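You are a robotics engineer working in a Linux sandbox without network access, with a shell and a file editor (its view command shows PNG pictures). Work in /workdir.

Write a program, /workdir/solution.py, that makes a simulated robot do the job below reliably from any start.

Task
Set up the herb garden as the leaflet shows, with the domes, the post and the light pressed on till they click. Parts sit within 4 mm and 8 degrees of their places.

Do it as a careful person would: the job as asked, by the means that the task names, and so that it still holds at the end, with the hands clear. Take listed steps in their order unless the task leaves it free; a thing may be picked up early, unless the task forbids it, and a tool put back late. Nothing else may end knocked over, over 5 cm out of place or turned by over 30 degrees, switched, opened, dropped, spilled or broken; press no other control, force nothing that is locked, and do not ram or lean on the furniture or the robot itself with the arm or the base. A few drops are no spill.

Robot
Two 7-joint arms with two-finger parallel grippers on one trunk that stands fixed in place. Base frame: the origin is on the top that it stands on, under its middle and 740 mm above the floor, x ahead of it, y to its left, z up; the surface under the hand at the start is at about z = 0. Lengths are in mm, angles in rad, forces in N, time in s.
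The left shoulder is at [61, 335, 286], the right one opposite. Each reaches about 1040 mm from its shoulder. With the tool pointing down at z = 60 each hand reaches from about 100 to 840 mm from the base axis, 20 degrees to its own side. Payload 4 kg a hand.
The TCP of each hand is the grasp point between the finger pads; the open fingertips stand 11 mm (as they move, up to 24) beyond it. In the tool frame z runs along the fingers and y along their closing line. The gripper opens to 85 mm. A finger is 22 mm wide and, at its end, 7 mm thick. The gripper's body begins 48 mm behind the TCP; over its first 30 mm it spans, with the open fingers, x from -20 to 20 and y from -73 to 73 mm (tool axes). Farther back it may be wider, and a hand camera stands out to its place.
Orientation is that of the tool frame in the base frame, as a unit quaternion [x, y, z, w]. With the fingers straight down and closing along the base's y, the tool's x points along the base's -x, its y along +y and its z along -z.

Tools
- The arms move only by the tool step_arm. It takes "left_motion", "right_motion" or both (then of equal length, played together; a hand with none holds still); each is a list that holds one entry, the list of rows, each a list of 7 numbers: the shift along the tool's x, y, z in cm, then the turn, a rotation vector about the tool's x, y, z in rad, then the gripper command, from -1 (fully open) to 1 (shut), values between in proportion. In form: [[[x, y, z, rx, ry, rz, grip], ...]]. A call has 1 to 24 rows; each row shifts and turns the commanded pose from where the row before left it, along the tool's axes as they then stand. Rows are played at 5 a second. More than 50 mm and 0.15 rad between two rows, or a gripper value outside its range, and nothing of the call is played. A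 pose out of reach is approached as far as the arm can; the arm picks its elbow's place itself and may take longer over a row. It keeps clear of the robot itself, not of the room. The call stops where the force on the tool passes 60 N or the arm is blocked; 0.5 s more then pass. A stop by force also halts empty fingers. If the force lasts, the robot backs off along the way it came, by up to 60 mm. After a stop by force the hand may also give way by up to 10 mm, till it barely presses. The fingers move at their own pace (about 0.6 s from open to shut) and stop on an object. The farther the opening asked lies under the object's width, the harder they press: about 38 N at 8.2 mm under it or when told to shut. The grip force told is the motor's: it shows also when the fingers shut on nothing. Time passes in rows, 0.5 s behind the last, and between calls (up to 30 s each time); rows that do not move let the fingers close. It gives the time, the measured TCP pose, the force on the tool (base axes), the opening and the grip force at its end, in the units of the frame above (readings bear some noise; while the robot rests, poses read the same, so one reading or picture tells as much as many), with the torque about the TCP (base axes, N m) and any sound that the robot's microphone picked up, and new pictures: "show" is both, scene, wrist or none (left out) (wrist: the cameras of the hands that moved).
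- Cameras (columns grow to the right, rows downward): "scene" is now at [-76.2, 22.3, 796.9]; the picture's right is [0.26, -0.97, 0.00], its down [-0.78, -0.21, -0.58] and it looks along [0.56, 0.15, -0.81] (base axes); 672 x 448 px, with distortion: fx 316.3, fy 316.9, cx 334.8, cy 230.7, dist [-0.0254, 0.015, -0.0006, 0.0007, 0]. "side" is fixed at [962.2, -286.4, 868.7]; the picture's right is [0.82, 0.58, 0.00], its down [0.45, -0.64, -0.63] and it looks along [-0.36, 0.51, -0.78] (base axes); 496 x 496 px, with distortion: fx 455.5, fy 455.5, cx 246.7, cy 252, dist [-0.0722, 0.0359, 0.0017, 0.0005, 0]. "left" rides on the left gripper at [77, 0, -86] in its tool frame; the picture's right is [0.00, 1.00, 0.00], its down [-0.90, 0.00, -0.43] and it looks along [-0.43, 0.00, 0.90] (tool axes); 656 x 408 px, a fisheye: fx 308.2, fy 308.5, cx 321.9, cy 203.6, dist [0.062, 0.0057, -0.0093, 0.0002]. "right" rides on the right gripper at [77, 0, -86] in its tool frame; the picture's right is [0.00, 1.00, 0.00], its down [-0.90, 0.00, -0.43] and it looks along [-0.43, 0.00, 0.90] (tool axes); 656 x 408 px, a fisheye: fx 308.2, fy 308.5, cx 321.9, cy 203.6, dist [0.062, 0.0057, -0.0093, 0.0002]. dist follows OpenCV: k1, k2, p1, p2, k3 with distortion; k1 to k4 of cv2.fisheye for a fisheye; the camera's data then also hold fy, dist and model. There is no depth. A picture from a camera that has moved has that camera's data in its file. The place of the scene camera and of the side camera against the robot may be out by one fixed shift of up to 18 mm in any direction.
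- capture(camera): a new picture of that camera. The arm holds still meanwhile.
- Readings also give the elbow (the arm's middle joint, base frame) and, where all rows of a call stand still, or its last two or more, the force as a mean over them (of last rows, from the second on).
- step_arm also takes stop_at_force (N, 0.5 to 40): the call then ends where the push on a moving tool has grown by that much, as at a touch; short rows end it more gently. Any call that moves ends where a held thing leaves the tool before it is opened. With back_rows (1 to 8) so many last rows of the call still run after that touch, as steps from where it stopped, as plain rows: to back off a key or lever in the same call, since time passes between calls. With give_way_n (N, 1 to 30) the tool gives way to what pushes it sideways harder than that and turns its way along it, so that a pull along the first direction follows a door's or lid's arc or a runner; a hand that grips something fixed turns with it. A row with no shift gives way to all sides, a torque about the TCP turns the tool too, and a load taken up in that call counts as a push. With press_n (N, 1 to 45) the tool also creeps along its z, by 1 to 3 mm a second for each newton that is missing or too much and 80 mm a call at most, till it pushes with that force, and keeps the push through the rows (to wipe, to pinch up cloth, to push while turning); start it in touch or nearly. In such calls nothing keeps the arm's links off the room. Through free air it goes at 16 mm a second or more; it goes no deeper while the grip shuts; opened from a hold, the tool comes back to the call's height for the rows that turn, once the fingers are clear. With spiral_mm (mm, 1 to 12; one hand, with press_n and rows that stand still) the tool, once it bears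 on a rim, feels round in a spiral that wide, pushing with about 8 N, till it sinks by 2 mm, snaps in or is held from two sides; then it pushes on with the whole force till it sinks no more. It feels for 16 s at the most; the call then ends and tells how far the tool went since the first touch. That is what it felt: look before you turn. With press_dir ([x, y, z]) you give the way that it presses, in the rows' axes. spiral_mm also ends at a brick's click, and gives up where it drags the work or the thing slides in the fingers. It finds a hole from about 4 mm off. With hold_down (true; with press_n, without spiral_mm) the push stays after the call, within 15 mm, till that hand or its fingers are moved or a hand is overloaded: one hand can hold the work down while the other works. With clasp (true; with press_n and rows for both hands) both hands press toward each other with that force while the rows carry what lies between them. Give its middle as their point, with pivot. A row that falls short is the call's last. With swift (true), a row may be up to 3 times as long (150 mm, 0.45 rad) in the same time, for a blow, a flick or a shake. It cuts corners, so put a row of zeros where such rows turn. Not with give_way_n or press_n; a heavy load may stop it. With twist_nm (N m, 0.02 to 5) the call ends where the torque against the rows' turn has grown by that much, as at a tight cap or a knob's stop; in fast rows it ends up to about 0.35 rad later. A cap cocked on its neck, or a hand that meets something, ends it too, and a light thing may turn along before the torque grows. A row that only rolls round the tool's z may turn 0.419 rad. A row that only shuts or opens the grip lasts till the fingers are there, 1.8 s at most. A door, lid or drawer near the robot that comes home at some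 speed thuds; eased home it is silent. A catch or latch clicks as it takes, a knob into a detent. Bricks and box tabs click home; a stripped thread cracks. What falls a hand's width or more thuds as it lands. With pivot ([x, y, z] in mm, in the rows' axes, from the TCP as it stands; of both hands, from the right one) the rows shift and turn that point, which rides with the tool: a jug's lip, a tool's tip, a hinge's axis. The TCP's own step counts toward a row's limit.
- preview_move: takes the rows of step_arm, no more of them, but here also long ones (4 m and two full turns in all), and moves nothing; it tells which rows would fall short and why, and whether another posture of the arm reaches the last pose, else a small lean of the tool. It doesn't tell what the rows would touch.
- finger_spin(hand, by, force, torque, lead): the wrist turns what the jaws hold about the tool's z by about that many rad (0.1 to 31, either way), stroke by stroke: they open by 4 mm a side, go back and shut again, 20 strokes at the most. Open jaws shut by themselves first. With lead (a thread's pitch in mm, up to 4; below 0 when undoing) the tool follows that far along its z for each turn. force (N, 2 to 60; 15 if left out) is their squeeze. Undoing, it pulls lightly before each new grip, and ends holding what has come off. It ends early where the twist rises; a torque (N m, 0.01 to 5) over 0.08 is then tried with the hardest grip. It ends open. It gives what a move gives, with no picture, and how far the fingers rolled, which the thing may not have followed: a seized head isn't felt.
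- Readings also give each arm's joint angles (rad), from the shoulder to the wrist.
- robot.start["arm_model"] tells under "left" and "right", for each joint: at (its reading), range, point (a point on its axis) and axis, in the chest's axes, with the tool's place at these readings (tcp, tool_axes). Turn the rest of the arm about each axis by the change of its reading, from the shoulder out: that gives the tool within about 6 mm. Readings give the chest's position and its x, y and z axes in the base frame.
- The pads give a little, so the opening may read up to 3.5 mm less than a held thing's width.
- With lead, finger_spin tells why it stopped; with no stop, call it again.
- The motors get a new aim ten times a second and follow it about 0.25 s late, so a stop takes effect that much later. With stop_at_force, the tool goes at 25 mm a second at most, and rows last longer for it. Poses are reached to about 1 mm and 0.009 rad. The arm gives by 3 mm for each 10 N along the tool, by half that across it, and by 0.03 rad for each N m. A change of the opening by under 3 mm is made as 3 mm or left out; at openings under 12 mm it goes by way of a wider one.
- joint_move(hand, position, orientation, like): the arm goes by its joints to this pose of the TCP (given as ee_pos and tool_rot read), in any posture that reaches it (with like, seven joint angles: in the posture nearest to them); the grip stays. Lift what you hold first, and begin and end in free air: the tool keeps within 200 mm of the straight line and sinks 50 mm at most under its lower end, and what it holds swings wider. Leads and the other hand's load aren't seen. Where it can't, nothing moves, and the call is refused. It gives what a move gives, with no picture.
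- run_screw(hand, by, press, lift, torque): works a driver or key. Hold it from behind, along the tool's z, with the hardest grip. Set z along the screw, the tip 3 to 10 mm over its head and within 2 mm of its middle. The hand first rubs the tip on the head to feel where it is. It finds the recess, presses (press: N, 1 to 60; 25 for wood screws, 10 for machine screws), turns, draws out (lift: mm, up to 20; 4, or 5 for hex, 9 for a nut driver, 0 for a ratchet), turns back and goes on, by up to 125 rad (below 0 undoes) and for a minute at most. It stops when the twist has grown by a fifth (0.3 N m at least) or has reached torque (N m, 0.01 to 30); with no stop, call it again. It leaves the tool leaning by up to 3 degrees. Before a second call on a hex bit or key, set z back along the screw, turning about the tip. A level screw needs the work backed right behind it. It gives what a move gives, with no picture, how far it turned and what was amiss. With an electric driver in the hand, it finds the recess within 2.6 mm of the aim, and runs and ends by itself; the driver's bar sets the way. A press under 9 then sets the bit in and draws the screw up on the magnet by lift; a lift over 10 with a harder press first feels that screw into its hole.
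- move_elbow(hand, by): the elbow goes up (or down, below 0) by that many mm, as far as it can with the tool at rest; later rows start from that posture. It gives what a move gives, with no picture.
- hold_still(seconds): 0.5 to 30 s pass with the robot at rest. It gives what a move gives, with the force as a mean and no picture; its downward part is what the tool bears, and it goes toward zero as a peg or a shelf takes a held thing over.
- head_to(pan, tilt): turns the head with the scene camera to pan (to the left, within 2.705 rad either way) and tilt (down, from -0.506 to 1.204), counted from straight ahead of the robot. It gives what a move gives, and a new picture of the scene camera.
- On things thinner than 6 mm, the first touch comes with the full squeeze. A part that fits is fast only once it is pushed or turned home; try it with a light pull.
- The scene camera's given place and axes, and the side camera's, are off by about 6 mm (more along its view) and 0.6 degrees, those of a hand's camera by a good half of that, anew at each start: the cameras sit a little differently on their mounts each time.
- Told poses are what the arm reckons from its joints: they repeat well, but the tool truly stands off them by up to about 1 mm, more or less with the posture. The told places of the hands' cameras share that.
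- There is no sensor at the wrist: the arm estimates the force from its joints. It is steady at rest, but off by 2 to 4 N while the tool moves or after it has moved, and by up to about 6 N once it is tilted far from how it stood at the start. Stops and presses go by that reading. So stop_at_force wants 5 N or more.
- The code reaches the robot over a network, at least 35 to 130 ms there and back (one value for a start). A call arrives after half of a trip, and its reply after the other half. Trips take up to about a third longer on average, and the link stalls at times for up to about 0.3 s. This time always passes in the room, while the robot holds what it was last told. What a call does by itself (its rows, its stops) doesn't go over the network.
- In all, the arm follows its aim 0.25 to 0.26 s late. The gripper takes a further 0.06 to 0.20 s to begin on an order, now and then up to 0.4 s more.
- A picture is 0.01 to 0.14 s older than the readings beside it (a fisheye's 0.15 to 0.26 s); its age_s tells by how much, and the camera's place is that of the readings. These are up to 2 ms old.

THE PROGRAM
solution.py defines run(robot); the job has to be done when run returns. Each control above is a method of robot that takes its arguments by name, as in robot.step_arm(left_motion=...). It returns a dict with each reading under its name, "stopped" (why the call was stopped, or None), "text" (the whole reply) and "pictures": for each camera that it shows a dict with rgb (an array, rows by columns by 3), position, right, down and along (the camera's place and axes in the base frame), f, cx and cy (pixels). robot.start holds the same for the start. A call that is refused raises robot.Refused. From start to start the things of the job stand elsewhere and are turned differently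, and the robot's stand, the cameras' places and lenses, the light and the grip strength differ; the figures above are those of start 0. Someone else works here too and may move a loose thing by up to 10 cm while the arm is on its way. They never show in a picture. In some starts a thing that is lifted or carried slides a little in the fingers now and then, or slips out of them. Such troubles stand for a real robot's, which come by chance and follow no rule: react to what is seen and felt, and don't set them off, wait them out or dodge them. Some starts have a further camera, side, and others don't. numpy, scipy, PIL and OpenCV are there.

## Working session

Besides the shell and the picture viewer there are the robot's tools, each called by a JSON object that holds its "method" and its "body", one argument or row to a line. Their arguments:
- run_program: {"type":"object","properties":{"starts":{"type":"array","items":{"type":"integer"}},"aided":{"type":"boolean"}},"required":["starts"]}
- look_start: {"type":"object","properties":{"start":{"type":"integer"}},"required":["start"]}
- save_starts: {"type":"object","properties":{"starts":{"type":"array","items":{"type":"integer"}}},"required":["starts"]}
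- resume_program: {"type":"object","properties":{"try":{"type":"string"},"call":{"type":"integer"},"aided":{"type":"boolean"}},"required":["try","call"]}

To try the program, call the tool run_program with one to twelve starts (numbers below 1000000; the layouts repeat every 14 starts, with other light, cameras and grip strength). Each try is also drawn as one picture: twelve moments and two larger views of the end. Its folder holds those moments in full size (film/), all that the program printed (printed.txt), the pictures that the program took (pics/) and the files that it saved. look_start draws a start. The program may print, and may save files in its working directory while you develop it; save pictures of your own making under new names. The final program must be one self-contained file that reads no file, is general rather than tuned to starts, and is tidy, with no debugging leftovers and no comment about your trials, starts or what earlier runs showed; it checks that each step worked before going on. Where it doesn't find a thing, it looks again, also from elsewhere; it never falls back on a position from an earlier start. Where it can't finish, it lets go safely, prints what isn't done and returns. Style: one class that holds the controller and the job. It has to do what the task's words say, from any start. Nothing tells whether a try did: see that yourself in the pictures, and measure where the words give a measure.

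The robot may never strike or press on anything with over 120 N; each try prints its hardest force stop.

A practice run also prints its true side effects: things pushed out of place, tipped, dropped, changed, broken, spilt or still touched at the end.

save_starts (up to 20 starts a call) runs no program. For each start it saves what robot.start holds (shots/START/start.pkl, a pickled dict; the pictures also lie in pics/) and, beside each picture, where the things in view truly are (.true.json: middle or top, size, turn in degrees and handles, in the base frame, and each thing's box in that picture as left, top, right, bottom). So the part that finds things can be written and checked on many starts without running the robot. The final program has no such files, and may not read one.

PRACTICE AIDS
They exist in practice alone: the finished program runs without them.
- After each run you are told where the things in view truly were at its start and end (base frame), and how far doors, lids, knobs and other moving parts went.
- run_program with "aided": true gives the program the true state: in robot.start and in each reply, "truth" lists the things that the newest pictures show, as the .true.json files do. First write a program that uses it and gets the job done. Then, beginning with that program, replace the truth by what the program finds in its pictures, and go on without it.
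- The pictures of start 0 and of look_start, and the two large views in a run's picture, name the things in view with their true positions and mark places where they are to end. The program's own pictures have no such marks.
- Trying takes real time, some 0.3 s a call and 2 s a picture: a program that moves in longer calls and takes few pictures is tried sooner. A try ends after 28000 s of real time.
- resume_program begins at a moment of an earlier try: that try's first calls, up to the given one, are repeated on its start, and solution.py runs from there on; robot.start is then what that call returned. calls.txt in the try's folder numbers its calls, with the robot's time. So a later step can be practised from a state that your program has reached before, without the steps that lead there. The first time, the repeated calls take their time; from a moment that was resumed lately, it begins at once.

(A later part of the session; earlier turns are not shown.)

```bash
cd /workdir; cat dev/src/d3_find.py
```

```text
    # ------------------------------------------------------------ finding things

    def of_kind(self, *parts):
        return [thing for part in parts for thing in self.things if thing.kind is part]

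    def hulls(self, views):
        """For each cell of the grid and each colour, how well the views agree that the cell has that colour.

        Pixels that a known thing accounts for count for little.
        """
        cells = GRID.reshape(-1, 3)
        total = np.zeros((len(cells), len(PALETTE) + 1), np.float32)
        for view in views:
            pixels = np.vstack([project(view, some).astype(np.float32) for some in np.array_split(cells, 40)])
            seen = np.flatnonzero(sample(view.clear, pixels) > 0.99)
            if self.tank.pose is not None:
                behind = seen[sample(shadow(view, TANK.solids, self.tank.pose), pixels[seen]) > 0]
                hidden = blocked(view.camera[:3, 3], cells[behind], TANK.solids, self.tank.pose)
                seen = np.setdiff1d(seen, behind[hidden], True)
            shares = {colour: share / np.float32(255) for colour, share in view.shares.items()}
            shares["black"] += shares["brown"]
            for thing in self.obstacles():
                covered = shadow(view, thing.kind.solids, thing.pose) > 0
                for colour in {"white", "black"} if thing.kind is LEAFLET else set(thing.kind.edges.colour) - {""}:
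                    shares[colour] = np.where(covered, np.minimum(shares[colour], 0.35), shares[colour])
            total[seen] += sample(np.dstack([*shares.values(), view.clear]), pixels[seen])
        return (total[:, :-1] / np.maximum(total[:, -1:], 2)).reshape(GRID.shape[:3] + (-1,))

    @staticmethod
    def guesses(part, hulls, rests, floors):
        """Resting poses in which a kind of thing fills its colours' hulls, with their scores, the best first."""
        def values(spots, cells, colours):
            x, y, z = (np.clip(spots[:, axis, None] + cells[:, axis], 0, GRID.shape[axis] - 1) for axis in range(3))
            return hulls[x, y, z, colours] ** (2 if part is POST else 3)

        stride = 1 + int(part.radius / 110)
        spots = np.argwhere(np.ones(GRID.shape[:2] + (1,), bool)[::stride, ::stride]) * stride
        out = []
        for rest in rests:
            pairs, colours = template(part, rest)
            telling = colours == max(colours, key=lambda colour: list(PALETTE)[colour] != "white")
            headings = np.arange(0, 360, 360 if part.round and abs(rest[2, 2]) > 0.99 else min(10, 900 // part.radius))
            for pose in np.concatenate([shift(z=floor) @ turn("z", headings) for floor in floors]):
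                inner, outer = np.round(apply(pose, pairs) / CELL).astype(int).swapaxes(0, 1)
                near = spots[values(spots, inner[telling][:10], colours[telling][:10]).mean(1) > 0.15]
                for some, least in ((np.flatnonzero(telling)[:30], 0.08), (slice(None), 0.12)):
                    gain = values(near, inner[some], colours[some]) - values(near, outer[some], colours[some])
                    score = (gain.mean(1) + gain[:, telling[some]].mean(1)) / 2
                    near, score = near[score > least], score[score > least]
                out += [(score[i], shift(*GRID[tuple(near[i])]) @ pose @ rest, rest) for i in np.argsort(-score)[:60]]
        return sorted(out, key=lambda guess: -guess[0])

    def find(self, part, views, hulls, floors=(0,), within=(-np.inf, np.inf)):
        """Looks for the missing things of a kind between two values of x; those that it finds get their poses."""
        missing = [thing for thing in self.missing() if thing.kind is part]
        if not missing:
            return
        enough = 6 + 6 * len(missing) if part.round or part is POST else 3
        searches = [(part.rests, floors, 0.0, enough)]
        if any(thing.fell for thing in missing):
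            searches.append((part.tumbles, range(0, 101, 10), 0.04, enough + 15))
        found, chosen = [], []
        for rests, heights, doubt, enough in searches:
            tried = []
            for score, pose, rest in self.guesses(part, hulls, rests, heights):
                middle, reach = apply(pose, [part.middle])[0], min(0.7 * part.radius, 60)
                if (any(np.linalg.norm(middle - at) < reach and way is rest and axis @ pose[:3, 2] > 0.88
                        for at, way, axis in tried) or not within[0] < middle[0] < within[1]
                        or self.inland(middle) < 0 or not self.can_rest(part, pose)):
                    continue
                tried.append((middle, rest, pose[:3, 2]))
                found += [(agreement - doubt + 0.1 * score - 0.15 * self.teeters(part, guess.pose), guess)
                          for agreement, guess in self.try_guess(part, pose, views) if agreement - doubt > 0.52]
                chosen = []
                for _, guess in sorted(found, key=lambda option: -option[0]):
                    if not self.overlaps(part, guess.pose, chosen):
                        chosen.append(guess)
                if len(tried) >= enough * (1 if len(chosen) >= len(missing) else 3):
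                    break
        for thing, guess in zip(missing, chosen):
            thing.pose = guess.pose
            self.fit([thing], views, [FLAT if part in (TANK, *SCENERY) else LOOSE], (4, 2.5, 2))
            self.level(thing, views)

    def try_guess(self, part, pose, views):
        """Fits a guessed pose and its twins to the views; yields those that could be true, with their agreements."""
        reaches = (25, 16, 10, 6, 3, 2) if part is LEAFLET else (10, 6, 3, 2)
        for twin in self.twins(part, pose):
            guess = Record(kind=part, pose=pose @ twin)
            self.fit([guess], views, [FLAT if part in (TANK, *SCENERY) else LOOSE], reaches)
            agreement, shown = self.agreement([guess], views)
            if part is POST and agreement < 0.35:
                return
            if agreement > 0.5 and shown > 0.6 * part.radius and self.can_rest(part, guess.pose):
                if part is DOME:  # one that lies upside down looks like an upright one in the air
                    self.level(guess, views)
                    agreement = max(self.agreement([guess], views)[0], agreement - 0.15)
                yield agreement, guess

    @staticmethod
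    def twins(part, pose):
        return turn("z", AROUND[::2]) if part is POST and lean(pose) < 30 else part.twins

    def can_rest(self, part, pose):
        """Whether a thing at a pose would be borne by something, without being sunk into anything."""
        boards = self.of_kind(PARTS_BOARD, FAR_BOARD)
        if part in (TANK, *SCENERY):
            return "board" in part.name or not self.overlaps(part, pose, self.obstacles(*boards))
        points = apply(pose, part.skin)
        height = points[:, 2] - np.nan_to_num(self.bare_height(points))
        unseen = BOARD_TOP * (sum(board.pose is not None for board in boards) < 2)
        borne = min(height.min() - unseen, self.gaps(pose[None], part.skin, self.obstacles())[0]) < 9
        sunk = min(np.percentile(height, 10), np.median(height[points[:, 2] < points[:, 2].min() + 4])) < -3.5
        return borne and not sunk and not self.overlaps(part, pose, self.obstacles(*boards))

    def teeters(self, part, pose):
        """Whether a part at a pose would tip over or drop, with nothing near enough to prop it."""
        points, things = apply(pose, part.skin), self.obstacles()
        steady = any(abs(lean(pose) - lean(rest)) < 10 for rest in part.rests if not 1 < lean(rest) < 45)
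        if steady:
            return min(points[:, 2].min(), self.gaps(pose[None], part.skin, things)[0]) > 4
        return self.gaps(pose[None], part.skin[points[:, 2] > points[:, 2].min() + 7], things)[0] > 3.3

    def level(self, thing, views):
        """Stands a thing that is all but upright truly so, and gives a round one a level x axis."""
        if thing.kind.round:
            axis = thing.pose[:3, 2]
            thing.pose = (shift(*thing.pose[:3, 3]) @ turn("z", np.degrees(np.arctan2(axis[0], -axis[1])))
                          @ turn("x", lean(thing.pose)))
        floors = np.array([0, BOARD_TOP, DECK_TOP])
        floor = floors[np.abs(floors - thing.pose[2, 3]).argmin()]
        if thing.kind is DOME and lean(thing.pose) < 45 and thing.pose[2, 3] < 20:
            self.rest_dome(thing, views)
        elif lean(thing.pose) < (4 if thing.kind.round else 1) and abs(thing.pose[2, 3] - floor) < 2.5:
            thing.pose = shift(*thing.pose[:2, 3], floor) @ turn("z", heading_of(thing.pose))
            self.fit([thing], views, [FLAT], (3, 2))

    def rest_dome(self, dome, views):
        """A dome's outline hardly tells its tilt, so it is tried both flat and leaning on a board's edge."""
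        around = apply(turn("z", np.arange(0, 360, 2.0)), [[24, 0, 0]])[:, 0]

        def rest(start, tilts):
            dome.pose = start
            heading, tilt = (grid.ravel() for grid in np.meshgrid(np.arange(0, 360, 10), tilts))
            for _ in range(3):
                x, y, _ = apply(dome.pose, [DOME.middle])[0]
                poses = shift(x, y) @ turn("z", heading) @ turn("x", tilt) @ shift(*-DOME.middle)
                rim = apply(poses, around)
                height = (np.nan_to_num(self.bare_height(rim)) - rim[..., 2]).max(1)
                dome.pose = shift(z=height.min()) @ poses[height.argmin()]
                self.fit([dome], views, [(3, 3, 0.05, 0.03, 0.03, 0.03)], (4, 2))
            return Record(pose=dome.pose, height=height.min(), agreement=self.agreement([dome], views)[0])

        flat, leaning = map(rest, [dome.pose] * 2, ([0], np.arange(8, 28)))
        overhangs = self.bare_height(apply(flat.pose, around / 6)).max() < flat.pose[2, 3] - 5
        leans = overhangs or leaning.height < flat.height + 1 and leaning.agreement > flat.agreement + 0.02
        dome.pose = (leaning if leans else flat).pose

    @staticmethod
    def overlaps(part, pose, things):
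        """Whether a thing at a pose would lie partly within one of the things."""
        core = apply(pose, part.middle + 0.7 * (part.skin - part.middle))
        return any((distance(body, apply(inverse(thing.pose), core), 1.0) < 0).mean() > 0.1
                   for thing in things for body in thing.kind.solids)

    def inland(self, points):
        """How far points lie within the table's outline."""
        return -(points[..., :2] @ self.table[:, :2].T + self.table[:, 2]).max(-1)

    def bare_height(self, points):
        """The height of the table or board under points; not a number off the table."""
        height = np.where(self.inland(points) > 25, 0.0, np.nan)
        for board in self.of_kind(PARTS_BOARD, FAR_BOARD):
            if board.pose is not None:
                local = apply(inverse(board.pose), points * [1, 1, 0] + [0, 0, 5])
                height[distance(board.kind.solids[0], local, 1.0) < 0] = BOARD_TOP
        return height

    def calibrate(self, views):
        """Finds the colour cast, the table's outline and how the camera truly sits on the hand."""
        self.balance(views)
        for view in views:
            self.develop(view)
        hulls = self.hulls(views)
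        top = cv2.erode((hulls[:, :, 0, :2].sum(2) > 0.6).astype(np.uint8), np.ones((3, 3), np.uint8))
        _, labels, sizes, _ = cv2.connectedComponentsWithStats(top)
        cells = np.isin(labels, 1 + np.flatnonzero(sizes[1:, cv2.CC_STAT_AREA] > 300))
        self.table = ConvexHull(GRID[:, :, 0, :2][cells]).equations - [0, 0, 1.5 * CELL]
        marks = [Record(kind=part, pose=pose) for part in (TANK, DECK) for pose in
                 [pose for _, pose, _ in self.guesses(part, hulls, part.rests, (0,))[:40]
                  if not self.overlaps(part, pose, self.obstacles())][:1]]
        self.fit(marks, views, [(8, 8, 10 * (mark.kind is DECK) + 0.05, 0.03, 0.03, 6) for mark in marks],
                 (14, 10, 7, 4, 2.5, 2), mount=True)
        self.calibrated = True
        for view in views:
            self.develop(view)

    def find_missing(self, views):
        """Looks for all missing things in the views; returns whether none is missing any more."""
        self.find_in_place(self.garden(), views)
        if self.tank.pose is None:
            self.find_garden(views)
        if self.tank.pose is not None:
            self.find_in_seats(views)
            for thing in self.things:
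                self.find_in_place([thing], views)
            sides = {PARTS_BOARD.name: (-np.inf, self.tank.pose[0, 3]), FAR_BOARD.name: (self.tank.pose[0, 3], np.inf)}
            floors = (0, BOARD_TOP, DECK_TOP if self.seats[0].thing else DECK_TOP - 6)
            for parts in ((*SCENERY, DECK), (LIGHT, POD, PLUG, DOME), (BASKET, POST)):
                if any(thing.pose is None for thing in self.of_kind(*parts)):
                    hulls = self.hulls(views)
                    for part in parts:
                        self.find(part, views, hulls, (0,) if part in SCENERY else floors,
                                  sides.get(part.name, (-np.inf, np.inf)))
        return not self.missing()

    def find_in_place(self, things, views):
        """Looks whether missing things, as one body, are still about where they were last seen."""
        first = things[0]
        if first.pose is None and first.last is not None and not (first.fell and first.kind.round):
            for thing in things:
                thing.pose = thing.last
            loose = not first.seated and first.kind not in SCENERY
            if not self.follow(things, views, LOOSE if loose else FLAT, 0.68 if first.kind is POST else 0.6):
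                for thing in things:
                    thing.pose = None
            elif loose:
                self.level(first, views)

    def find_garden(self, views):
        """Finds the tank, by the deck once that is on it, and with it all that has been fitted."""
        deck = self.seats[0].thing
        if deck is None:
            return self.find(TANK, views, self.hulls(views))
        self.find(DECK, views, self.hulls(views), (deck.last[2, 3],))
        if deck.pose is None:
            return
        options = []
        for twin in (0, 180):
            swing = turn("z", heading_of(deck.pose) + twin - heading_of(deck.last))
            move = shift(*deck.pose[:2, 3], 0) @ swing @ shift(*-deck.last[:2, 3], 0)
            guess = Record(kind=TANK, pose=move @ self.tank.last)
            options.append((self.agreement([guess], views)[0] + 0.05 * move[0, 0], move))
        for thing in self.garden():
            thing.pose = max(options, key=lambda option: option[0])[1] @ thing.last
        self.follow(self.garden(), views)

    def find_in_seats(self, views):
        """Looks for missing parts in the free seats."""
        for seat in self.seats:
            thing = next((thing for thing in self.of_kind(seat.kind) if thing.pose is None), None)
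            if thing and seat.thing is None and seat.carrier.thing:
                thing.pose = self.seat_poses(seat)[0]
                if self.follow([thing], views, LOOSE if seat.kind is DOME else IN_SEAT, 0.62):
                    self.take_seat(thing)
                else:
                    thing.pose = None

    def survey(self):
        """Looks over the table, calibrates the camera and finds everything."""
        views = self.look_from([pointing(*place) for place in SURVEY])
        self.calibrate(views)
        if not self.find_missing(views):
            self.search(views)
        self.fit(self.things, views, [FLAT if lean(thing.pose) < 0.5 else LOOSE for thing in self.things],
                 (3, 2, 2), mount=True)
        for thing in self.things:
            self.level(thing, views)

    def search_rounds(self, surveyed):
        """Tool poses to look from, round by round: where a missing thing was, over the whole table, then elsewhere."""
        places = [apply(thing.last, [thing.kind.middle])[0] for thing in self.missing() if thing.last is not None]
        if places:
            yield self.vantages(np.r_[places[0][:2], 40], 4, 200.0)
        if not surveyed:
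            yield [shift(z=self.skyline()) @ pointing(*place) for place in SURVEY]
        for x in (230, 450, 700, 950):
            yield np.concatenate([self.vantages(np.array([x, y, 20.0]), 3) for y in (60, 340)])

    def search(self, views=()):
        """Looks for what is missing till it is found. From the third round on, a part may lie in any way."""
        views = list(views)
        for number, tools in enumerate(self.search_rounds(bool(views))):
            for thing in self.missing():
                thing.fell |= number >= 2 and bool(thing.kind.grips) and not thing.seated
            fresh = self.look_from(tools)
            views += fresh
            self.lose_moved(fresh, self.garden())
            if self.find_missing(views):
                return
        self.things = [thing for thing in self.things if thing.pose is not None or thing.kind not in SCENERY]
        if self.missing():
            raise Stuck("not found: " + ", ".join(thing.kind.name for thing in self.missing()))

    # ------------------------------------------------------------ keeping track

    def garden(self):
        return [thing for thing in self.things if thing.seated]

    def lose(self, thing, fell=False):
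        """Notes that a thing has to be looked for; after a fall it may lie in any way."""
        thing.fell = fell
        for other in self.garden() if thing.seated else [thing]:
            if other.pose is not None:
                other.last, other.pose = other.pose, None

    def follow(self, things, views, spread=FLAT, least=0.5):
        """Fits things, as one body, to new views; returns whether they are there, or None if too little shows."""
        before = [thing.pose for thing in things]
        if self.agreement(things, views)[1] < 5 * len(things) ** 0.8 + 15 * (self.tank in things):
            return None
        self.fit(things, views, [spread], (np.clip(2 * spread[0], 4, 10), 4, 2.5, 2))
        there = bool(self.agreement(things, views)[0] > least)
        if not there:
            for thing, pose in zip(things, before):
                thing.pose = pose
        return there

    def measure_garden(self):
        """Looks at the tank and all that is on it from several sides."""
        views = self.look_from(self.vantages(apply(self.tank.pose, [[0, 20, DECK_TOP]])[0], 3))
        if not self.follow(self.garden(), views):
            self.lose(self.tank)
            raise Setback("the tank has been moved")
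        return views

    def lose_moved(self, views, but):
        """Gives up for lost the things that the views don't show where they were, and returns them."""
        gone = []
        for thing in self.placed(*but):
            agreement, shown = self.agreement([thing], views)
            if agreement < 0.3 and shown > max(18, thing.kind.radius / 3):
                pose = thing.pose
                if not self.follow([thing], views, STEADY, 0.45):
                    gone.append(thing)
                thing.pose = pose
        for thing in gone:
            self.lose(thing)
        return gone

    def check(self, view, *but, least=0.35):
        """Makes sure that what a view shows is where it was; returns how the garden stands off its place in it.

        That small offset is the error of the arm's posture there, so it holds for what the hand does next.
        """
        garden = self.garden()
        before = [thing.pose for thing in garden]
        gone = [self.tank] if self.follow(garden, [view], STEADY, least) is False else []
        offset = self.tank.pose @ inverse(before[0])
        for thing, pose in zip(garden, before):
            thing.pose = pose
        gone += self.lose_moved([view], [*but, *garden])
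        if self.tank in gone:
            self.lose(self.tank)
        if gone:
            raise Setback("moved: " + ", ".join(thing.kind.name for thing in gone))
        if apart(before[0], offset @ before[0])[0] > 4.5:
            self.garden_measured = False
            raise Setback("the tank has shifted")
        return offset

    def fit_in_hand(self, view):
        """Measures how the held thing sits between the fingers: it may have slid, swung, rolled or given way.

        Returns how well the view bears that out.
        """
        thing, part, best = self.held, self.held.kind, None
        holds = [thing.in_hand] + [hold for hold in self.as_gripped if max(apart(thing.in_hand, hold)) > 2.5]
        rolls = [0] + both_ways(7, 14) if part is POST and self.grip.width > 20 else [0]
        squash = np.diag([1, min((view.width - 0.8) / self.grip.width, 1) if part is DOME else 1, 1, 1])
        near = (1.5, 0.4, 1.0, 1.5, 1 if part is POST else 2, 1.5), (5, 3, 2, 1.5)
        far = (6, 0.6, 6, 3, 12 if part.round else 3, 3), (14, 10, 7, 4, 2.5, 1.5)
        doubt = 0.1 if part.round else 0.13 if part is POST and lean(thing.pose) > 45 else 0.05
        tries = [(0, near, 0.0), (0, far, doubt)]
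        if not part.round:
            tries += [(swing, near, doubt) for swing in both_ways(7, 15, 25)]
        if part is LIGHT:
            tries += [(swing, far, 0.25) for swing in both_ways(7, 15, 25)]
        for hold, roll, (swing, (spread, reaches), penalty) in product(holds, rolls, tries):
            start = turn("y", swing) @ hold @ turn("z", roll)
            thing.pose = view.tool @ squash @ start
            self.fit([thing], [view], [spread], reaches, [view.tool])
            agreement = self.agreement([thing], [view])[0] - penalty - abs(roll) / 400
            if best is None or agreement > best[0]:
                best = agreement, thing.pose @ inverse(squash @ start) @ start
        thing.pose = best[1]
        thing.in_hand = inverse(view.tool) @ thing.pose
        return best[0]
```

```bash
cd /workdir; cat dev/src/c_arm.py dev/src/b3_colour.py
```

```text
class Setback(Exception):
    """A step didn't go as planned; the job looks again and goes on from what it finds."""


class Stuck(Exception):
    """The job can't go on."""


class HerbGarden:
    """The arm's controller, what the hand camera tells about the table, and the job."""

    def __init__(self, robot):
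        self.robot = robot
        self.reply = robot.start
        self.opening = 85.0
        parts = [TANK, PARTS_BOARD, FAR_BOARD, DECK, POST, LIGHT, *3 * [BASKET, PLUG, DOME], LEAFLET]
        self.things = [Record(kind=part, pose=None, last=None, in_hand=None, seated=part is TANK, clicked=False,
                              fell=False, set_downs=0) for part in parts]
        self.tank = self.things[0]
        self.seats = self.list_seats()
        self.grip = None
        self.aim = None
        self.failed_aims = []
        self.table = None
        self.light_tries = 6
        self.garden_measured = True
        self.crowded = None
        self.held = None
        self.as_gripped = None
        self.taken_at = None
        self.misses = 0
        self.tries_left = 0
        self.key_margin = 0.03
        self.grip_lists = {}
        self.chance = np.random.default_rng(0)
        self.biases = []
        self.mount = np.eye(4)
        self.gain = np.ones(3)
        self.calibrated = False
        self.read_arm_model(robot.start)
        self.note_bias(robot.start["pictures"]["left"])

    # ------------------------------------------------------------ kinematics

    def read_arm_model(self, start):
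        model = start["arm_model"]["left"]
        chest = np.eye(4)
        chest[:3] = np.c_[np.transpose(start["chest axes"]), start["chest position"]]
        self.limits = np.array(model["range"], float).T
        self.joint_points = apply(chest, model["point"])
        self.joint_axes = unit(np.array(model["axis"]) @ chest[:3, :3].T)
        self.joint_readings = np.array(model["at"], float)
        self.model_tool = chest @ motion(model["tcp"], rotvec(np.transpose(model["tool_axes"])))
        tool, points, axes = self.forward(np.zeros((1, 7)))
        self.shoulder, self.straight_tool = points[0, 1], tool[0, :3, :3]
        self.links = np.diff([points[0, 1, 2], points[0, 3, 2], points[0, 5, 2], tool[0, 2, 3]])
        self.senses = np.sign(axes[0, :, 1] + axes[0, :, 2])

    def forward(self, joints):
        """The tool's poses, and a point on each joint's axis with that axis, for rows of joint angles."""
        steps = motion(0.0, (joints - self.joint_readings)[..., None] * self.joint_axes)
        steps[..., :3, 3] = self.joint_points - np.einsum("njab,jb->nja", steps[..., :3, :3], self.joint_points)
        for joint in range(1, 7):
            steps[:, joint] = steps[:, joint - 1] @ steps[:, joint]
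        points = np.einsum("njab,jb->nja", steps[..., :3, :3], self.joint_points) + steps[..., :3, 3]
        return steps[:, 6] @ self.model_tool, points, np.einsum("njab,jb->nja", steps[..., :3, :3], self.joint_axes)

    def elbow_up(self, tools):
        """Rough joint angles for tool poses, with the elbow straight above the line to the wrist."""
        upper, fore, hand = self.links
        way = tools[:, :3, 3] - hand * tools[:, :3, 2] - self.shoulder
        span = np.clip(np.linalg.norm(way, axis=1), 1.01 * abs(upper - fore), upper + fore - 1)
        heading = np.arctan2(way[:, 1], way[:, 0])
        pitch = (np.arctan2(np.hypot(way[:, 0], way[:, 1]), way[:, 2])
                 - np.arccos((upper ** 2 + span ** 2 - fore ** 2) / (2 * upper * span)))
        bend = np.arccos((span ** 2 - upper ** 2 - fore ** 2) / (2 * upper * fore))
        forearm = (turn("z", np.degrees(heading)) @ turn("y", np.degrees(pitch + bend)))[:, :3, :3]
        wrist = np.swapaxes(forearm, 1, 2) @ tools[:, :3, :3] @ self.straight_tool.T
        sense = np.where(wrist[:, 0, 2] < -0.5 * np.abs(wrist[:, 1, 2]), -1.0, 1.0)
        return self.senses * np.c_[heading, pitch, 0 * pitch, bend,
                                   np.arctan2(sense * wrist[:, 1, 2], sense * wrist[:, 0, 2]),
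                                   sense * np.arccos(np.clip(wrist[:, 2, 2], -1, 1)),
                                   np.arctan2(sense * wrist[:, 2, 1], -sense * wrist[:, 2, 0])]

    def solve(self, tools, joints=None, rounds=6, aiming=1.0):
        """Joint angles as near to the tool poses as the arm gets, and how far off they leave it.

        `aiming` tells how much the tool's orientation counts beside its place.
        """
        joints = self.elbow_up(tools) if joints is None else np.broadcast_to(joints, (len(tools), 7))
        for attempt in range(rounds + 1):
            joints = np.clip(joints, self.limits[0] + 0.03, self.limits[1] - 0.03)
            reached, points, axes = self.forward(joints)
            error = np.c_[(tools - reached)[:, :3, 3] / 300, aiming * rotvec(tools @ inverse(reached))]
            if attempt == rounds:
                return joints, 300 * np.linalg.norm(error, axis=1)
            jacobian = np.concatenate([np.cross(axes, reached[:, None, :3, 3] - points) / 300, aiming * axes], 2)
            normal = np.swapaxes(jacobian, 1, 2) @ jacobian + 3e-3 * np.eye(6)
            step = (jacobian @ np.linalg.solve(normal, error[..., None]))[..., 0]
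            joints = joints + step / np.maximum(1, np.abs(step).max(1, keepdims=True) / 0.3)

    def strain(self, joints, miss):
        """A cost for postures near a limit, a stretched arm or a straight wrist; infinite out of reach."""
        room = np.minimum(joints - self.limits[0], self.limits[1] - joints) - [0, 0, 0, 0, 0, 0, 0.15]
        cost = 40 * np.maximum(0.35 - room, 0).sum(1) + 20 * np.maximum(0.3 - np.abs(joints[:, 5]), 0)
        cost += 3 * np.maximum(np.abs(joints[:, 4]) - 1.2, 0)
        return np.where((miss < 1.5) & (room.min(1) > 0.06), cost, np.inf)

    @staticmethod
    def crossing(joints):
        """A cost for postures in which the upper arm crosses in front of the trunk."""
        return 8 * np.maximum(joints[:, 0] - 0.9, 0)

    def distrust(self, tools):
        """A cost for tool poses like those at which something has gone wrong."""
        cost = np.zeros(len(tools))
        for aim in self.failed_aims:
            length, angle = apart(aim, tools)
            cost += 8 * (length < 80) * np.maximum(1 - angle / 40, 0)
        return cost

    # ------------------------------------------------------------ keeping clear

    def gaps(self, tools, points, things, limit=30.0):
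        """For each tool pose, the least distance from points that ride on the tool to the things."""
        least = np.full(len(tools), limit)
        for thing in things:
            local = inverse(thing.pose) @ tools
            middle = apply(inverse(local), [thing.kind.middle])[:, 0]
            outside = np.maximum(np.maximum(points.min(0) - middle, middle - points.max(0)), 0)
            near = np.linalg.norm(outside, axis=1) < thing.kind.radius + limit
            if near.any():
                placed = apply(local[near], points).astype(np.float32)
                for body in thing.kind.solids:
                    least[near] = np.minimum(least[near], distance(body, placed, limit).min(1))
        return least

    def placed(self, *but):
        """The things whose places are known and that aren't in the hand."""
        return [thing for thing in self.things if thing.pose is not None and thing not in (self.held, *but)]

    def obstacles(self, *but):
        return self.placed(*but) + [Record(kind=TRUNK, pose=np.eye(4))]

    def missing(self):
        return [thing for thing in self.things if thing.pose is None]

    def skyline(self):
        """By how much the things stand, or last stood, higher than loose parts do."""
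        known = [(thing.last if thing.pose is None else thing.pose, thing.kind) for thing in self.things
                 if thing is not self.held and thing.kind not in SCENERY and (thing.pose is not None or not thing.fell)]
        return max([0] + [apply(pose, part.corners)[:, 2].max() - 120 for pose, part in known if pose is not None])

    def hazards(self):
        """What the arm stays away from; while a thing is lost, that is all the room where it could be."""
        unknown = [Record(kind=UNKNOWN, pose=shift(z=self.skyline()))] if self.missing() else []
        return self.obstacles() + unknown

    def moving_points(self, *openings):
        """Points that cover the hand, as it is and at the openings, and what it holds."""
        load = [apply(self.held.in_hand, self.held.kind.skin)] if self.held else []
        return np.vstack([hand_points(opening) for opening in {round(self.width()), *openings}] + load)

    def room(self, tools, points, things):
        """The least distance from points that ride on the tool to the things and the table."""
        height = (tools[:, 2, :3] @ points.T).min(1) + tools[:, 2, 3]
        return np.minimum(height, self.gaps(tools, points, things))

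    def arm_room(self, joints, things):
        """The least distance from the forearm and wrist to the things and the table; they avoid the trunk unasked."""
        tools, points, _ = self.forward(joints)
        flange = apply(tools, [[0, 0, -190]])[:, 0]
        shares = np.linspace(0, 1, 6)[:, None, None]
        spine = np.concatenate([points[:, 3] + shares * (points[:, 5] - points[:, 3]),
                                points[:, 5] + shares[1::2] * (flange - points[:, 5])])
        least = np.minimum(spine[..., 2], 80.0)
        for thing in (thing for thing in things if thing.kind is not TRUNK):
            local = apply(inverse(thing.pose), spine.reshape(-1, 3)).reshape(spine.shape)
            for body in thing.kind.solids:
                least = np.minimum(least, distance(body, local, 80.0))
        return least.min(0) - 50

    # ------------------------------------------------------------ moving

    def reading(self, hand):
        return motion(self.reply[hand + "_ee_pos"], Rotation.from_quat(self.reply[hand + "_tool_rot"]).as_rotvec())

    def note_bias(self, picture):
        """The tool's readings stand off the camera's told places by a steady shift; each picture measures it."""
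        self.biases.append(picture["position"] - apply(self.reading("left"), [CAMERA])[0])

    def tool(self, hand="left"):
        return shift(*np.mean(self.biases, 0)) @ self.reading(hand)

    def joints(self):
        return np.array(self.reply["left_joint angles"], float)

    def width(self):
        return self.reply["left_gripper_width"]

    def force(self):
        return np.array(self.reply["left_contact_force"], float)

    def listen(self, reply):
        """Notes from a reply's sounds that the part at the hand has clicked, or has popped loose again."""
        for sound in re.findall("snap|click|pop", "".join(re.findall("(?m)^heard.*", reply["text"]))):
            parts = [thing for thing in self.things
                     if thing.kind.button and thing.pose is not None and thing.clicked == (sound == "pop")]
            ways = [0 if thing is self.held else apart(thing.pose @ shift(*thing.kind.button), self.tool())[0]
                    for thing in parts]
            if parts:
                parts[np.argmin(ways)].clicked = sound != "pop"
        return reply

    def wait(self, seconds):
        self.reply = self.listen(self.robot.hold_still(seconds=seconds))

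    def play(self, poses, hand="left", **options):
        """Plays one row to each pose in turn; returns why the arm stopped short, or None."""
        grip = float(np.clip(1 - 2 * self.opening / 85, -1, 1)) if hand == "left" else -1.0
        for first in range(0, len(poses), 22):
            chain = self.densified(np.concatenate([[self.tool(hand)], poses[first:first + 22]]))
            steps = inverse(chain[:-1]) @ chain[1:]
            rows = np.c_[steps[:, :3, 3] / 10, rotvec(steps), np.full(len(steps), grip)].tolist()
            for row in range(0, len(rows), 24):
                self.reply = self.listen(self.robot.step_arm(**{hand + "_motion": [rows[row:row + 24]]}, **options))
                if self.reply["stopped"]:
                    return self.reply["stopped"]
        return None

    @staticmethod
    def densified(chain):
        """The chain of poses with every step short enough for a row."""
        length, angle = apart(chain[:-1], chain[1:])
        pieces = np.ceil(np.maximum(np.maximum(length / 49, angle / 8.4), 1e-6)).astype(int)
        return np.concatenate([chain[:1]] + [between(a, b, np.arange(1, n + 1) / n)
                                             for a, b, n in zip(chain[:-1], chain[1:], pieces)])

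    def line(self, goal, step=25.0, hand="left", **options):
        start = self.tool(hand)
        length, angle = apart(start, goal)
        count = max(1, int(np.ceil(max(length / step, angle / 5))))
        return self.play(between(start, goal, np.arange(1, count + 1) / count), hand, **options)

    def settle(self, goal, point=(0.0, 0.0, 0.0), tolerance=0.6):
        """Goes the last little way to a pose, then makes up for what a point on the tool falls short by."""
        self.expect_free(self.line(goal, 12.0, **({"stop_at_force": 10} if self.held is None else {})))
        for _ in range(3):
            miss = (apply(goal, [point]) - apply(self.tool(), [point]))[0]
            if np.linalg.norm(miss) < tolerance:
                return
            self.expect_free(self.line(shift(*miss) @ self.tool()))
        if np.linalg.norm(miss) > 3:
            raise Setback("the arm doesn't get to its pose")

    def set_jaws(self, opening):
        self.opening = opening
        self.play([self.tool()] * 2)

    @staticmethod
    def expect_free(stopped):
        if stopped:
            raise Setback(stopped)

    def heights(self, first, last, share):
        """Heights along a way, from the lowest choice to the highest; a load stays low for as long as it can."""
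        def ramp(along):
            return np.sin(np.pi / 2 * np.clip(4 * along, 0, 1))

        choices = [first + (top - first) * ramp(share - delay) - (top - last) * (1 - ramp(1 - share))
                   for top in max(first, last) + np.array([0, 20, 45, 80, 130, 200, 280])
                   for delay in ((0.0, 0.2, 0.4) if self.held and top > first else (0.0,))]
        return sorted(choices + [np.interp(share, [0.1, 0.9], [first, last])], key=np.mean)

    def route(self, goal, goal_joints):
        """Tool poses that lead to the goal over everything on the table, as low as leaves good room."""
        start, start_joints = self.tool(), self.joints()
        points, things = self.moving_points(max(self.opening, round(self.width()))), self.hazards()
        share = np.linspace(0, 1, 41)[:, None]
        progress = np.clip((share - 0.1) / 0.8, 0, 1)
        seeds = start_joints + progress * (goal_joints - start_joints)
        swung = self.forward(seeds)[0]
        level = swung.copy()
        level[:, :3, 3] = start[:3, 3] + progress * (goal - start)[:3, 3]
        at_ends = np.minimum(self.room(np.array([start, goal]), points, things),
                             self.arm_room(np.array([start_joints, goal_joints]), things)) - 0.5
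        from_ends = np.minimum(share, 1 - share)[:, 0]
        wanted = np.minimum(np.where(share[:, 0] < 0.5, *at_ends) + 80 * from_ends, 22)
        best = Record(cost=np.inf)
        for height in self.heights(start[2, 3], goal[2, 3], share[:, 0]):
            if best.cost < height.mean() / 5 + 1:
                break
            for base, aiming in ((level, 1.0), (swung, 1.0), (level, 0.0), (swung, 0.0)):
                joints, _ = self.solve(shift(z=height - base[:, 2, 3]) @ base, seeds, 8, aiming)
                tools = self.forward(joints)[0]
                lack = np.maximum(wanted - np.minimum(self.room(tools, points, things),
                                                      self.arm_room(joints, things)), 0).max()
                cost = lack ** 2 + height.mean() / 5
                if np.abs(np.diff(joints, axis=0)).max() < 0.45 and lack < 12 and cost < best.cost - 2:
                    best = Record(cost=cost, joints=joints, tools=tools)
        if best.cost == np.inf:
            raise Setback("no clear way for the arm")
        joints, tools = best.joints, best.tools
        tools[0], tools[-1] = start, goal
        length, angle = apart(tools[:-1], tools[1:])
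        pace = np.max([length / 40, angle / 7, np.abs(np.diff(joints, axis=0)).max(1) / 0.11], 0) + 1e-6
        clock = np.r_[0, np.cumsum(pace * np.interp(from_ends[1:], [0, 0.12], [2.0, 1.0]))]
        count = int(np.ceil(clock[-1]))
        index = np.minimum(np.interp(np.arange(1, count + 1) / count * clock[-1], clock, np.arange(41)), 40 - 1e-9)
        return np.array([between(tools[int(i)], tools[int(i) + 1], [i % 1])[0] for i in index])

    def travel(self, goal, opening=None):
        """Goes to a pose; with an opening, the empty fingers take that on the way."""
        self.aim = goal
        if opening is not None:
            if self.gaps(self.tool()[None], self.moving_points(0.0, 40.0, opening), self.obstacles())[0] < 3:
                self.rise()
            self.opening = opening
        joints, miss = self.solve(goal[None])
        if miss[0] > 3:
            raise Setback("a pose is out of reach")
        self.expect_free(self.play(self.route(goal, joints[0])))
        length, angle = apart(self.tool(), goal)
        if length > 15 or angle > 4:
            raise Setback("the arm fell short of its pose")

    def park_right_hand(self):
        start = self.tool("right")
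        self.line(shift(z=430 - start[2, 3]) @ start, 40.0, "right")
        self.line(shift(*(np.array([450, -260, 430]) - start[:3, 3])) @ start, 45.0, "right")


# Each colour's log red/green, log blue/green and log green, how the first two follow the third, and the spreads.
PALETTE = {"wood": ([0.115, -0.215, 4.7], [-0.08, 0.10], [0.035, 0.045, 0.45]),
           "green": ([-0.215, -0.19, 4.2], [0.0, 0.03], [0.04, 0.055, 0.5]),
           "brown": ([0.37, -0.27, 3.15], [0.0, -0.06], [0.10, 0.10, 0.45]),
           "blue": ([-0.17, 0.045, 4.85], [0.0, 0.0], [0.035, 0.04, 0.3]),
           "white": ([-0.02, 0.01, 4.6], [-0.06, 0.05], [0.035, 0.04, 0.55]),
           "black": ([0.03, 0.03, 2.6], [0.0, 0.0], [0.11, 0.11, 0.38])}
BLUE_OVER_WOOD = ([-0.11, -0.01, 4.72], [-0.1, 0.17], [0.022, 0.03, 0.22])


def colour_shares(image):
    """For each colour, how likely each pixel of a white-balanced picture has it, from 0 to 255."""
    red, green, blue = cv2.split(np.log(image + 6))

    def likeness(middle, slope, spread):
        light = green - middle[2]
        miss = (((red - green - middle[0] - slope[0] * light) / spread[0]) ** 2
                + ((blue - green - middle[1] - slope[1] * light) / spread[1]) ** 2 + (light / spread[2]) ** 2)
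        return (1 + miss / 8) ** -5

    shares = {name: likeness(*colour) for name, colour in PALETTE.items()}
    total, tinted = sum(shares.values()) + 3e-4, likeness(*BLUE_OVER_WOOD)
    shares["blue"] = np.maximum(shares["blue"], tinted * total / (tinted + total))
    return {name: np.round(255 * share / total).astype(np.uint8) for name, share in shares.items()}


MOUNT_SPREAD = (4, 4, 4, 0.5, 0.5, 0.5)
FLAT = (8, 8, 0.05, 0.03, 0.03, 6)
LOOSE = (8, 8, 4, 8, 8, 10)
IN_SEAT = (1.5, 1.5, 3, 2, 2, 2)
PLAY = (1.2, 1.2, 0.5, 0.03, 0.03, 0.03)
STEADY = (1.5, 1.5, 0.7, 0.05, 0.05, 0.3)
CELL = 5.0
GRID = np.stack(np.meshgrid(np.arange(70, 1180, CELL), np.arange(-140, 470, CELL), np.arange(0, 150, CELL),
                            indexing="ij"), -1).astype(np.float32)


def template(part, rest):
    """Pairs of points for a resting thing, one just inside it and one beside it, and the colour of the first."""
    coloured = [body for body in part.solids if body.colour]
    chance, corners = np.random.default_rng(0), apply(rest, np.vstack([body.corners for body in coloured]))
    inner = chance.uniform(corners.min(0), corners.max(0), (20000, 3))
    angle = chance.uniform(0, 2 * np.pi, len(inner))
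    pairs = np.stack([inner, inner + (10 + part.radius / 20) * np.c_[np.cos(angle), np.sin(angle), 0 * angle]], 1)
    depth = np.array([distance(body, apply(inverse(rest), inner), 20.0) for body in coloured])
    beside = np.min([distance(body, apply(inverse(rest), pairs[:, 1]), 20.0) for body in part.solids], 0)
    good = np.flatnonzero((depth.min(0) < -2) & (beside > 4) & (inner[:, 2] < 130))[:160]
    return pairs[good], np.array([list(PALETTE).index(body.colour) for body in coloured])[depth[:, good].argmin(0)]
```

```bash
cd /workdir; cat dev/src/e_plan.py
```

```text
    # ------------------------------------------------------------ choosing grips

    def usable_grips(self, part):
        """The grips of a kind of part whose open fingers come in without touching the part itself."""
        if part.name not in self.grip_lists:
            itself = [Record(kind=part, pose=np.eye(4))]
            wide = np.array([grip.wide for grip in part.grips])
            tools = np.array([grip.tool for grip in part.grips])
            gap = np.zeros(len(tools))
            for opening in np.unique(wide):
                chosen, points = wide == opening, hand_points(opening)
                gap[chosen] = np.min([self.gaps(tools[chosen] @ shift(z=-back), points, itself, 3.0)
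                                      for back in (0, 15, 35)], 0)
            self.grip_lists[part.name] = [grip for grip, room in zip(part.grips, gap) if room > 1.0]
        return self.grip_lists[part.name]

    def reach_cost(self, tools, lift, things):
        """What it costs the arm to come to the tool poses along the fingers and from above."""
        joints, miss = self.solve(tools)
        cost = self.strain(joints, miss) + self.distrust(tools)
        for other in (tools, tools @ shift(z=-APPROACH), shift(z=lift) @ tools):
            alive = np.isfinite(cost)
            if alive.any():
                reached, miss = self.solve(other[alive], joints[alive])
                cost[alive] = np.maximum(cost[alive], self.strain(reached, miss))
                cost[alive] += np.where(self.arm_room(reached, things) < 10, np.inf, 0)
        return cost

    def rate(self, thing, tools, grips, lift, releasing=False):
        """What it costs to have the hand on the thing at the tool poses; infinite where it can't be."""
        openings = np.array([min(grip.width + 12, grip.wide) if releasing else grip.wide for grip in grips])
        sizes = np.c_[openings, [grip.width for grip in grips]]
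        _, first, same = np.unique(np.c_[np.round(tools[:, :3].reshape(-1, 12), 2) + 0.0, sizes], axis=0,
                                   return_index=True, return_inverse=True)
        tools, sizes = tools[first], sizes[first]
        things = self.obstacles(thing)
        cost = self.reach_cost(tools, lift, things)
        for opening, width in np.unique(sizes, axis=0):
            alive = np.flatnonzero(np.isfinite(cost) & (sizes == [opening, width]).all(1))
            wide, shut = hand_points(opening), hand_points(width)
            for points, way, least in ((wide, lambda at: at, 0.7), (shut, lambda at: at, 0.7),
                                       (wide, lambda at: shift(z=8) @ at, 2.0),
                                       (wide, lambda at: at @ shift(z=-25), 2.0),
                                       (wide, lambda at: at @ shift(z=-APPROACH), 4.0),
                                       (shut, lambda at: shift(z=lift / 2) @ at, 2.0),
                                       (shut, lambda at: shift(z=lift) @ at, 4.0)):
                if len(alive):
                    room = self.room(way(tools[alive]), points, things)
                    cost[alive] += np.where(room < least, np.inf, (least > 1) * 0.7 * np.maximum(9 - room, 0))
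                    alive = alive[room >= least]
        return cost[same.ravel()]

    def release_height(self, grip, pose, floor):
        """How far above the pose a thing must be let go for the fingers to stay over the floor."""
        lowest = apply(pose @ grip.hold, skin(finger_solids(grip.width)[::3], 3.0))[..., 2].min(-1)
        return np.maximum(floor + 2 - lowest, 0)

    def fitting_costs(self, thing, grips, seats):
        """For each grip, the cost of fitting the thing with it and the best of the seat's equal poses."""
        floor = seats[0][2, 3] + thing.kind.ledge
        tools = np.concatenate([shift(z=self.release_height(grip, seats[0], floor)) @ seats @ grip.hold
                                for grip in grips])
        cost = self.rate(thing, tools, [grip for grip in grips for _ in seats], thing.kind.lead, True)
        cost = cost.reshape(len(grips), -1) + 0.5 * np.abs(self.elbow_up(tools)[:, 6]).reshape(len(grips), -1)
        return cost.min(1), cost.argmin(1)

    def picking_costs(self, thing, pose, grips):
        tools = pose @ np.array([grip.tool for grip in grips])
        return (self.rate(thing, tools, grips, LIFT) + [grip.cost for grip in grips]
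                + 0.5 * np.abs(self.elbow_up(tools)[:, 6]) + lean(tools @ turn("x", 180)) / 25)

    def plan(self, thing):
        """A grip that leads to a free seat, or else one that leads to a spot where the thing can be gripped anew."""
        seats = self.free_poses(thing.kind)
        grips = self.usable_grips(thing.kind)
        costs = self.picking_costs(thing, thing.pose, grips)
        takes = [(cost, grip) for cost, grip in zip(costs, grips) if np.isfinite(cost)]
        if not takes:
            raise Setback("no grip reaches the " + thing.kind.name)
        direct = [(cost, grip) for cost, grip in takes if grip.fits]
        if direct:
            fitting, which = self.fitting_costs(thing, [grip for _, grip in direct], seats)
            total = fitting + [cost for cost, _ in direct]
            best = total.argmin()
            if np.isfinite(total[best]):
                return Record(grip=direct[best][1], seat=which[best], spot=None, cost=total[best])
        return self.plan_spot(thing, seats, takes)

    def plan_or_none(self, thing):
        try:
            return self.plan(thing)
        except Setback:
            return None

    def plan_clearing(self, thing):
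        """A loose neighbour that keeps the hand from a thing, and a grip to take that one away with."""
        others = self.placed(thing, *self.garden(), *self.of_kind(*SCENERY))
        gaps = [self.gaps(thing.pose[None], thing.kind.skin, [other], 80.0)[0] for other in others]
        near = [(others[i], others[i].pose) for i in np.argsort(gaps) if gaps[i] < 80]
        needed = []
        for count, (other, _) in enumerate(near):
            other.pose = None
            if self.plan_or_none(thing):
                needed = near[count::-1]
                break
        for other, pose in near:
            other.pose = pose
        for other, _ in needed:
            plan = self.plan_or_none(other)
            if plan:
                return other, plan.grip
        return None

    def touch_points(self, thing, way, on_top):
        """Where the fingertips can move a thing from: behind it, or on its top, the middle first."""
        part, body = thing.kind, apply(thing.pose, thing.kind.skin)
        middle = apply(thing.pose, [part.middle * [1, 0.3, 1]])[0]
        if on_top:
            lengthwise = thing.pose[:2, np.ptp(part.corners, 0).argmax()]
            spots = middle[:2] + np.outer([0] if part.round else sorted(HOLES, key=abs), lengthwise)
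            return [(*spot, body[np.linalg.norm(body[:, :2] - spot, axis=1) < 40, 2].max() + 3) for spot in spots]
        spot = middle + way * (((body - middle) @ way).min() - 19)
        floors = np.nan_to_num(self.bare_height(spot + circle(14, 0)))
        return [(*spot[:2], max(body[:, 2].min(), floors.max()) + 4)]

    def plan_stroke(self, thing, way, length, on_top):
        """Where the shut fingers start and end a stroke that slides a thing that far, if the arm can make one."""
        heading, tilt = (grid.ravel() for grid in np.meshgrid(AROUND, [0, 15, 30, 45, 58]))
        fingers = [Record(width=0.0, wide=0.0)] * len(tilt)
        for x, y, z in self.touch_points(thing, way, on_top):
            starts = pointing(x, y, z + tilt / 6, heading, tilt) @ shift(z=-fingertip(0.0))
            ends = shift(*(length if on_top else length + 10) * way) @ starts
            cost = self.rate(None, starts, fingers, LIFT) + self.rate(thing, ends, fingers, LIFT) + tilt / 5
            if np.isfinite(cost).any():
                return starts[cost.argmin()], ends[cost.argmin()], on_top
        return None

    def plan_nudge(self, thing):
        """A stroke that leaves a thing where the hand can take it, or else nearer to that.

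        A round thing is pushed from behind if it can be, any other is drawn along by its top. A light that leans on
        the edge of the far board can be drawn up onto it.
        """
        part = thing.kind
        others = self.obstacles(thing, *self.of_kind(FAR_BOARD) * bool(part is LIGHT and lean(thing.pose) > 2))
        middle, options, strokes = apply(thing.pose, [part.middle])[0], [], []
        least = np.clip(self.gaps(shift(z=3) @ thing.pose[None], part.skin, others)[0] - 1, -2.5, 0)
        for way, length in product(turn("z", AROUND)[:, :3, 0], (25, 50, 90, 140)):
            track = shift(*np.outer(way, np.linspace(10, length, 8)) + [[0], [0], [3]]) @ thing.pose
            room, end = self.gaps(track, part.skin, others, 60.0), middle + length * way
            if room.min() > least and self.inland(end) > min(self.inland(middle), 50):
                too_far = max(np.linalg.norm(end - self.shoulder) - 0.9 * self.links.sum(), 0)
                options.append((length / 8 - room[-1] + too_far + 10 * self.chance.random(), way, length))
        options.sort(key=lambda option: option[0])
        for on_top, (_, way, length) in product([False, True] if part.round else [True], options):
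            stroke = self.plan_stroke(thing, way, length, on_top)
            if stroke:
                strokes.append(stroke)
                after = shift(*length * way) @ thing.pose
                if np.isfinite(self.picking_costs(thing, after, self.usable_grips(part))).any():
                    return stroke
        if not strokes:
            raise Setback("no grip reaches the " + part.name)
        return strokes[0]

    def rough_costs(self, spots, floors, grips, slack=0.0):
        """For each spot and grip, a quick estimate of the cost that leaves out what stands around."""
        if len(grips) > 1 and len(spots) * len(grips) > 20000:
            return np.hstack([self.rough_costs(spots, floors, half, slack)
                              for half in (grips[:len(grips) // 2], grips[len(grips) // 2:])])
        tools = spots[:, None] @ np.array([grip.hold for grip in grips])
        lowest = np.transpose([(column[:, 2, :3] @ hand_points(grip.width).T).min(1) + column[:, 2, 3]
                               for column, grip in zip(tools.swapaxes(0, 1), grips)])
        clear = lowest > floors[:, None] + 0.5 - slack
        cost = np.full(clear.shape, np.inf)
        if clear.any():
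            joints = self.elbow_up(tools[clear])
            miss = np.linalg.norm((self.forward(joints)[0] - tools[clear])[:, :3, 3], axis=1)
            cost[clear] = (self.strain(joints, miss / 5) + self.crossing(joints) + np.abs(joints[:, 6])
                           + lean(tools[clear] @ turn("x", 180)) / 25)
        return cost

    @staticmethod
    def sorts(part, grips):
        """A number for each grip; those that differ only by a turn of a round part about its axis share one."""
        if not part.round:
            return np.arange(len(grips))
        return np.unique(np.round([grip.hold[2] for grip in grips], 2) + 0.0, axis=0, return_inverse=True)[1].ravel()

    def plan_spot(self, thing, seats, takes):
        """The best spot to set the thing down on with one of the grips, on the way to a grip that can fit it.

        Further changes of grip count for more with each one that the thing has been through.
        """
        grips = self.usable_grips(thing.kind)
        spots, floors, spot_costs = self.free_spots(thing, 200000 // len(grips))
        fits = np.array([grip.fits for grip in grips])
        to_go = np.full(len(grips), np.inf)
        to_go[fits] = self.fitting_costs(thing, [grip for grip in grips if grip.fits], seats)[0]
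        if not (np.isfinite(to_go).any() and len(spots)):
            raise Setback("no way to bring the " + thing.kind.name + " to its seat")
        table = self.rough_costs(spots, floors, grips) + [grip.cost for grip in grips]
        sorts = self.sorts(thing.kind, grips)
        for _ in range(3):
            by_spot = (table + (spot_costs + (table + to_go).min(1))[:, None]).min(0)
            by_spot = np.where(sorts[:, None] == sorts, by_spot, np.inf).min(1)
            to_go = np.minimum(to_go, REGRIP_COST * (1 + thing.set_downs) + by_spot)
        if len(takes) > 1:
            numbers, best = [grips.index(grip) for _, grip in takes], {}
            for i in np.argsort(by_spot[numbers] + [cost for cost, _ in takes]):
                best.setdefault(sorts[numbers[i]], takes[i])
            takes = list(best.values())[:12]
        spins = turn("z", AROUND if thing.kind.round else [0])
        poses = (spots[:, None] @ spins).reshape(-1, 4, 4)
        spot_of = np.arange(len(poses)) // len(spins)
        so_far = spot_costs[spot_of, None] + [cost for cost, _ in takes]
        rough = (so_far + self.rough_costs(poses, floors[spot_of], [grip for _, grip in takes], 4.0)
                 + (table + to_go).min(1)[spot_of, None])
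        order, plans, onward = np.argsort(rough, None)[:min(np.isfinite(rough).sum(), 1200)], [], {}
        for first in range(0, len(order), 60):
            pose, take = np.unravel_index(order[first:first + 60], rough.shape)
            used = [takes[i][1] for i in take]
            drops = [self.release_height(grip, poses[i], floors[spot_of[i]] - 1) for i, grip in zip(pose, used)]
            tools = shift(z=drops) @ poses[pose] @ np.array([grip.hold for grip in used])
            cost = so_far[pose, take] + self.rate(thing, tools, used, LIFT, True)
            for i in np.flatnonzero(np.isfinite(cost))[:10]:
                spot = spot_of[pose[i]]
                if spot not in onward:
                    likely = np.argsort(table[spot] + to_go)[:24 if thing.kind.round else 8]
                    picking = self.picking_costs(thing, spots[spot], [grips[j] for j in likely])
                    onward[spot] = (picking + to_go[likely]).min()
                plans.append(Record(grip=used[i], seat=None, spot=poses[pose[i]], cost=cost[i] + onward[spot]))
            if plans and min(plan.cost for plan in plans) < rough[pose[-1], take[-1]] + 10:
                break
        if not any(np.isfinite(plan.cost) for plan in plans):
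            raise Setback("no spot to set the " + thing.kind.name + " down")
        return min(plans, key=lambda plan: plan.cost)

    def free_spots(self, thing, most):
        """Resting poses on bare table or board with room around them, with the height of each floor and a cost."""
        found, others = [], self.obstacles(thing)
        if self.crowded not in (None, thing) and not self.crowded.seated and self.crowded.pose is not None:
            others.append(Record(kind=ELBOW_ROOM, pose=shift(*self.crowded.pose[:2, 3])))
        for (number, rest), _ in product(enumerate(thing.kind.rests), range(5)):
            x, y, heading = self.chance.uniform([200, -120, 0], [960, 360, 360], (4000, 3)).T
            places, body = shift(x, y, 0) @ turn("z", heading), apply(rest, thing.kind.skin)
            foot = body[body[:, 2] < 3]
            foot = thinned(foot, 1 + len(foot) / 8)
            rim = np.vstack([foot + (30 if thing.kind is POST or number else 10) * unit(foot * [1, 1, 0]), foot])
            height = self.bare_height(apply(places, rim))
            level = height[:, np.abs(rim[:, 0]) < 50].min(1) >= height.max(1)
            floors = height[level].max(1)
            places = shift(z=floors) @ places[level]
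            room = np.minimum(self.gaps(shift(z=40) @ places, thinned(body, 15.0), others, 40.0),
                              4 * self.gaps(shift(z=9) @ places, rim, others, 10.0))
            way = sum(np.linalg.norm(places[:, :2, 3] - other.pose[:2, 3], axis=1) for other in (thing, self.tank))
            cost = way / 100 + (40 - room) / 4 + 10 * number + np.maximum(130 - self.inland(places[:, :3, 3]), 0) / 10
            kept = np.flatnonzero(room > 20)[:most // len(thing.kind.rests) // 5]
            found.append((places[kept] @ rest, floors[kept], cost[kept]))
        return map(np.concatenate, zip(*found))
```

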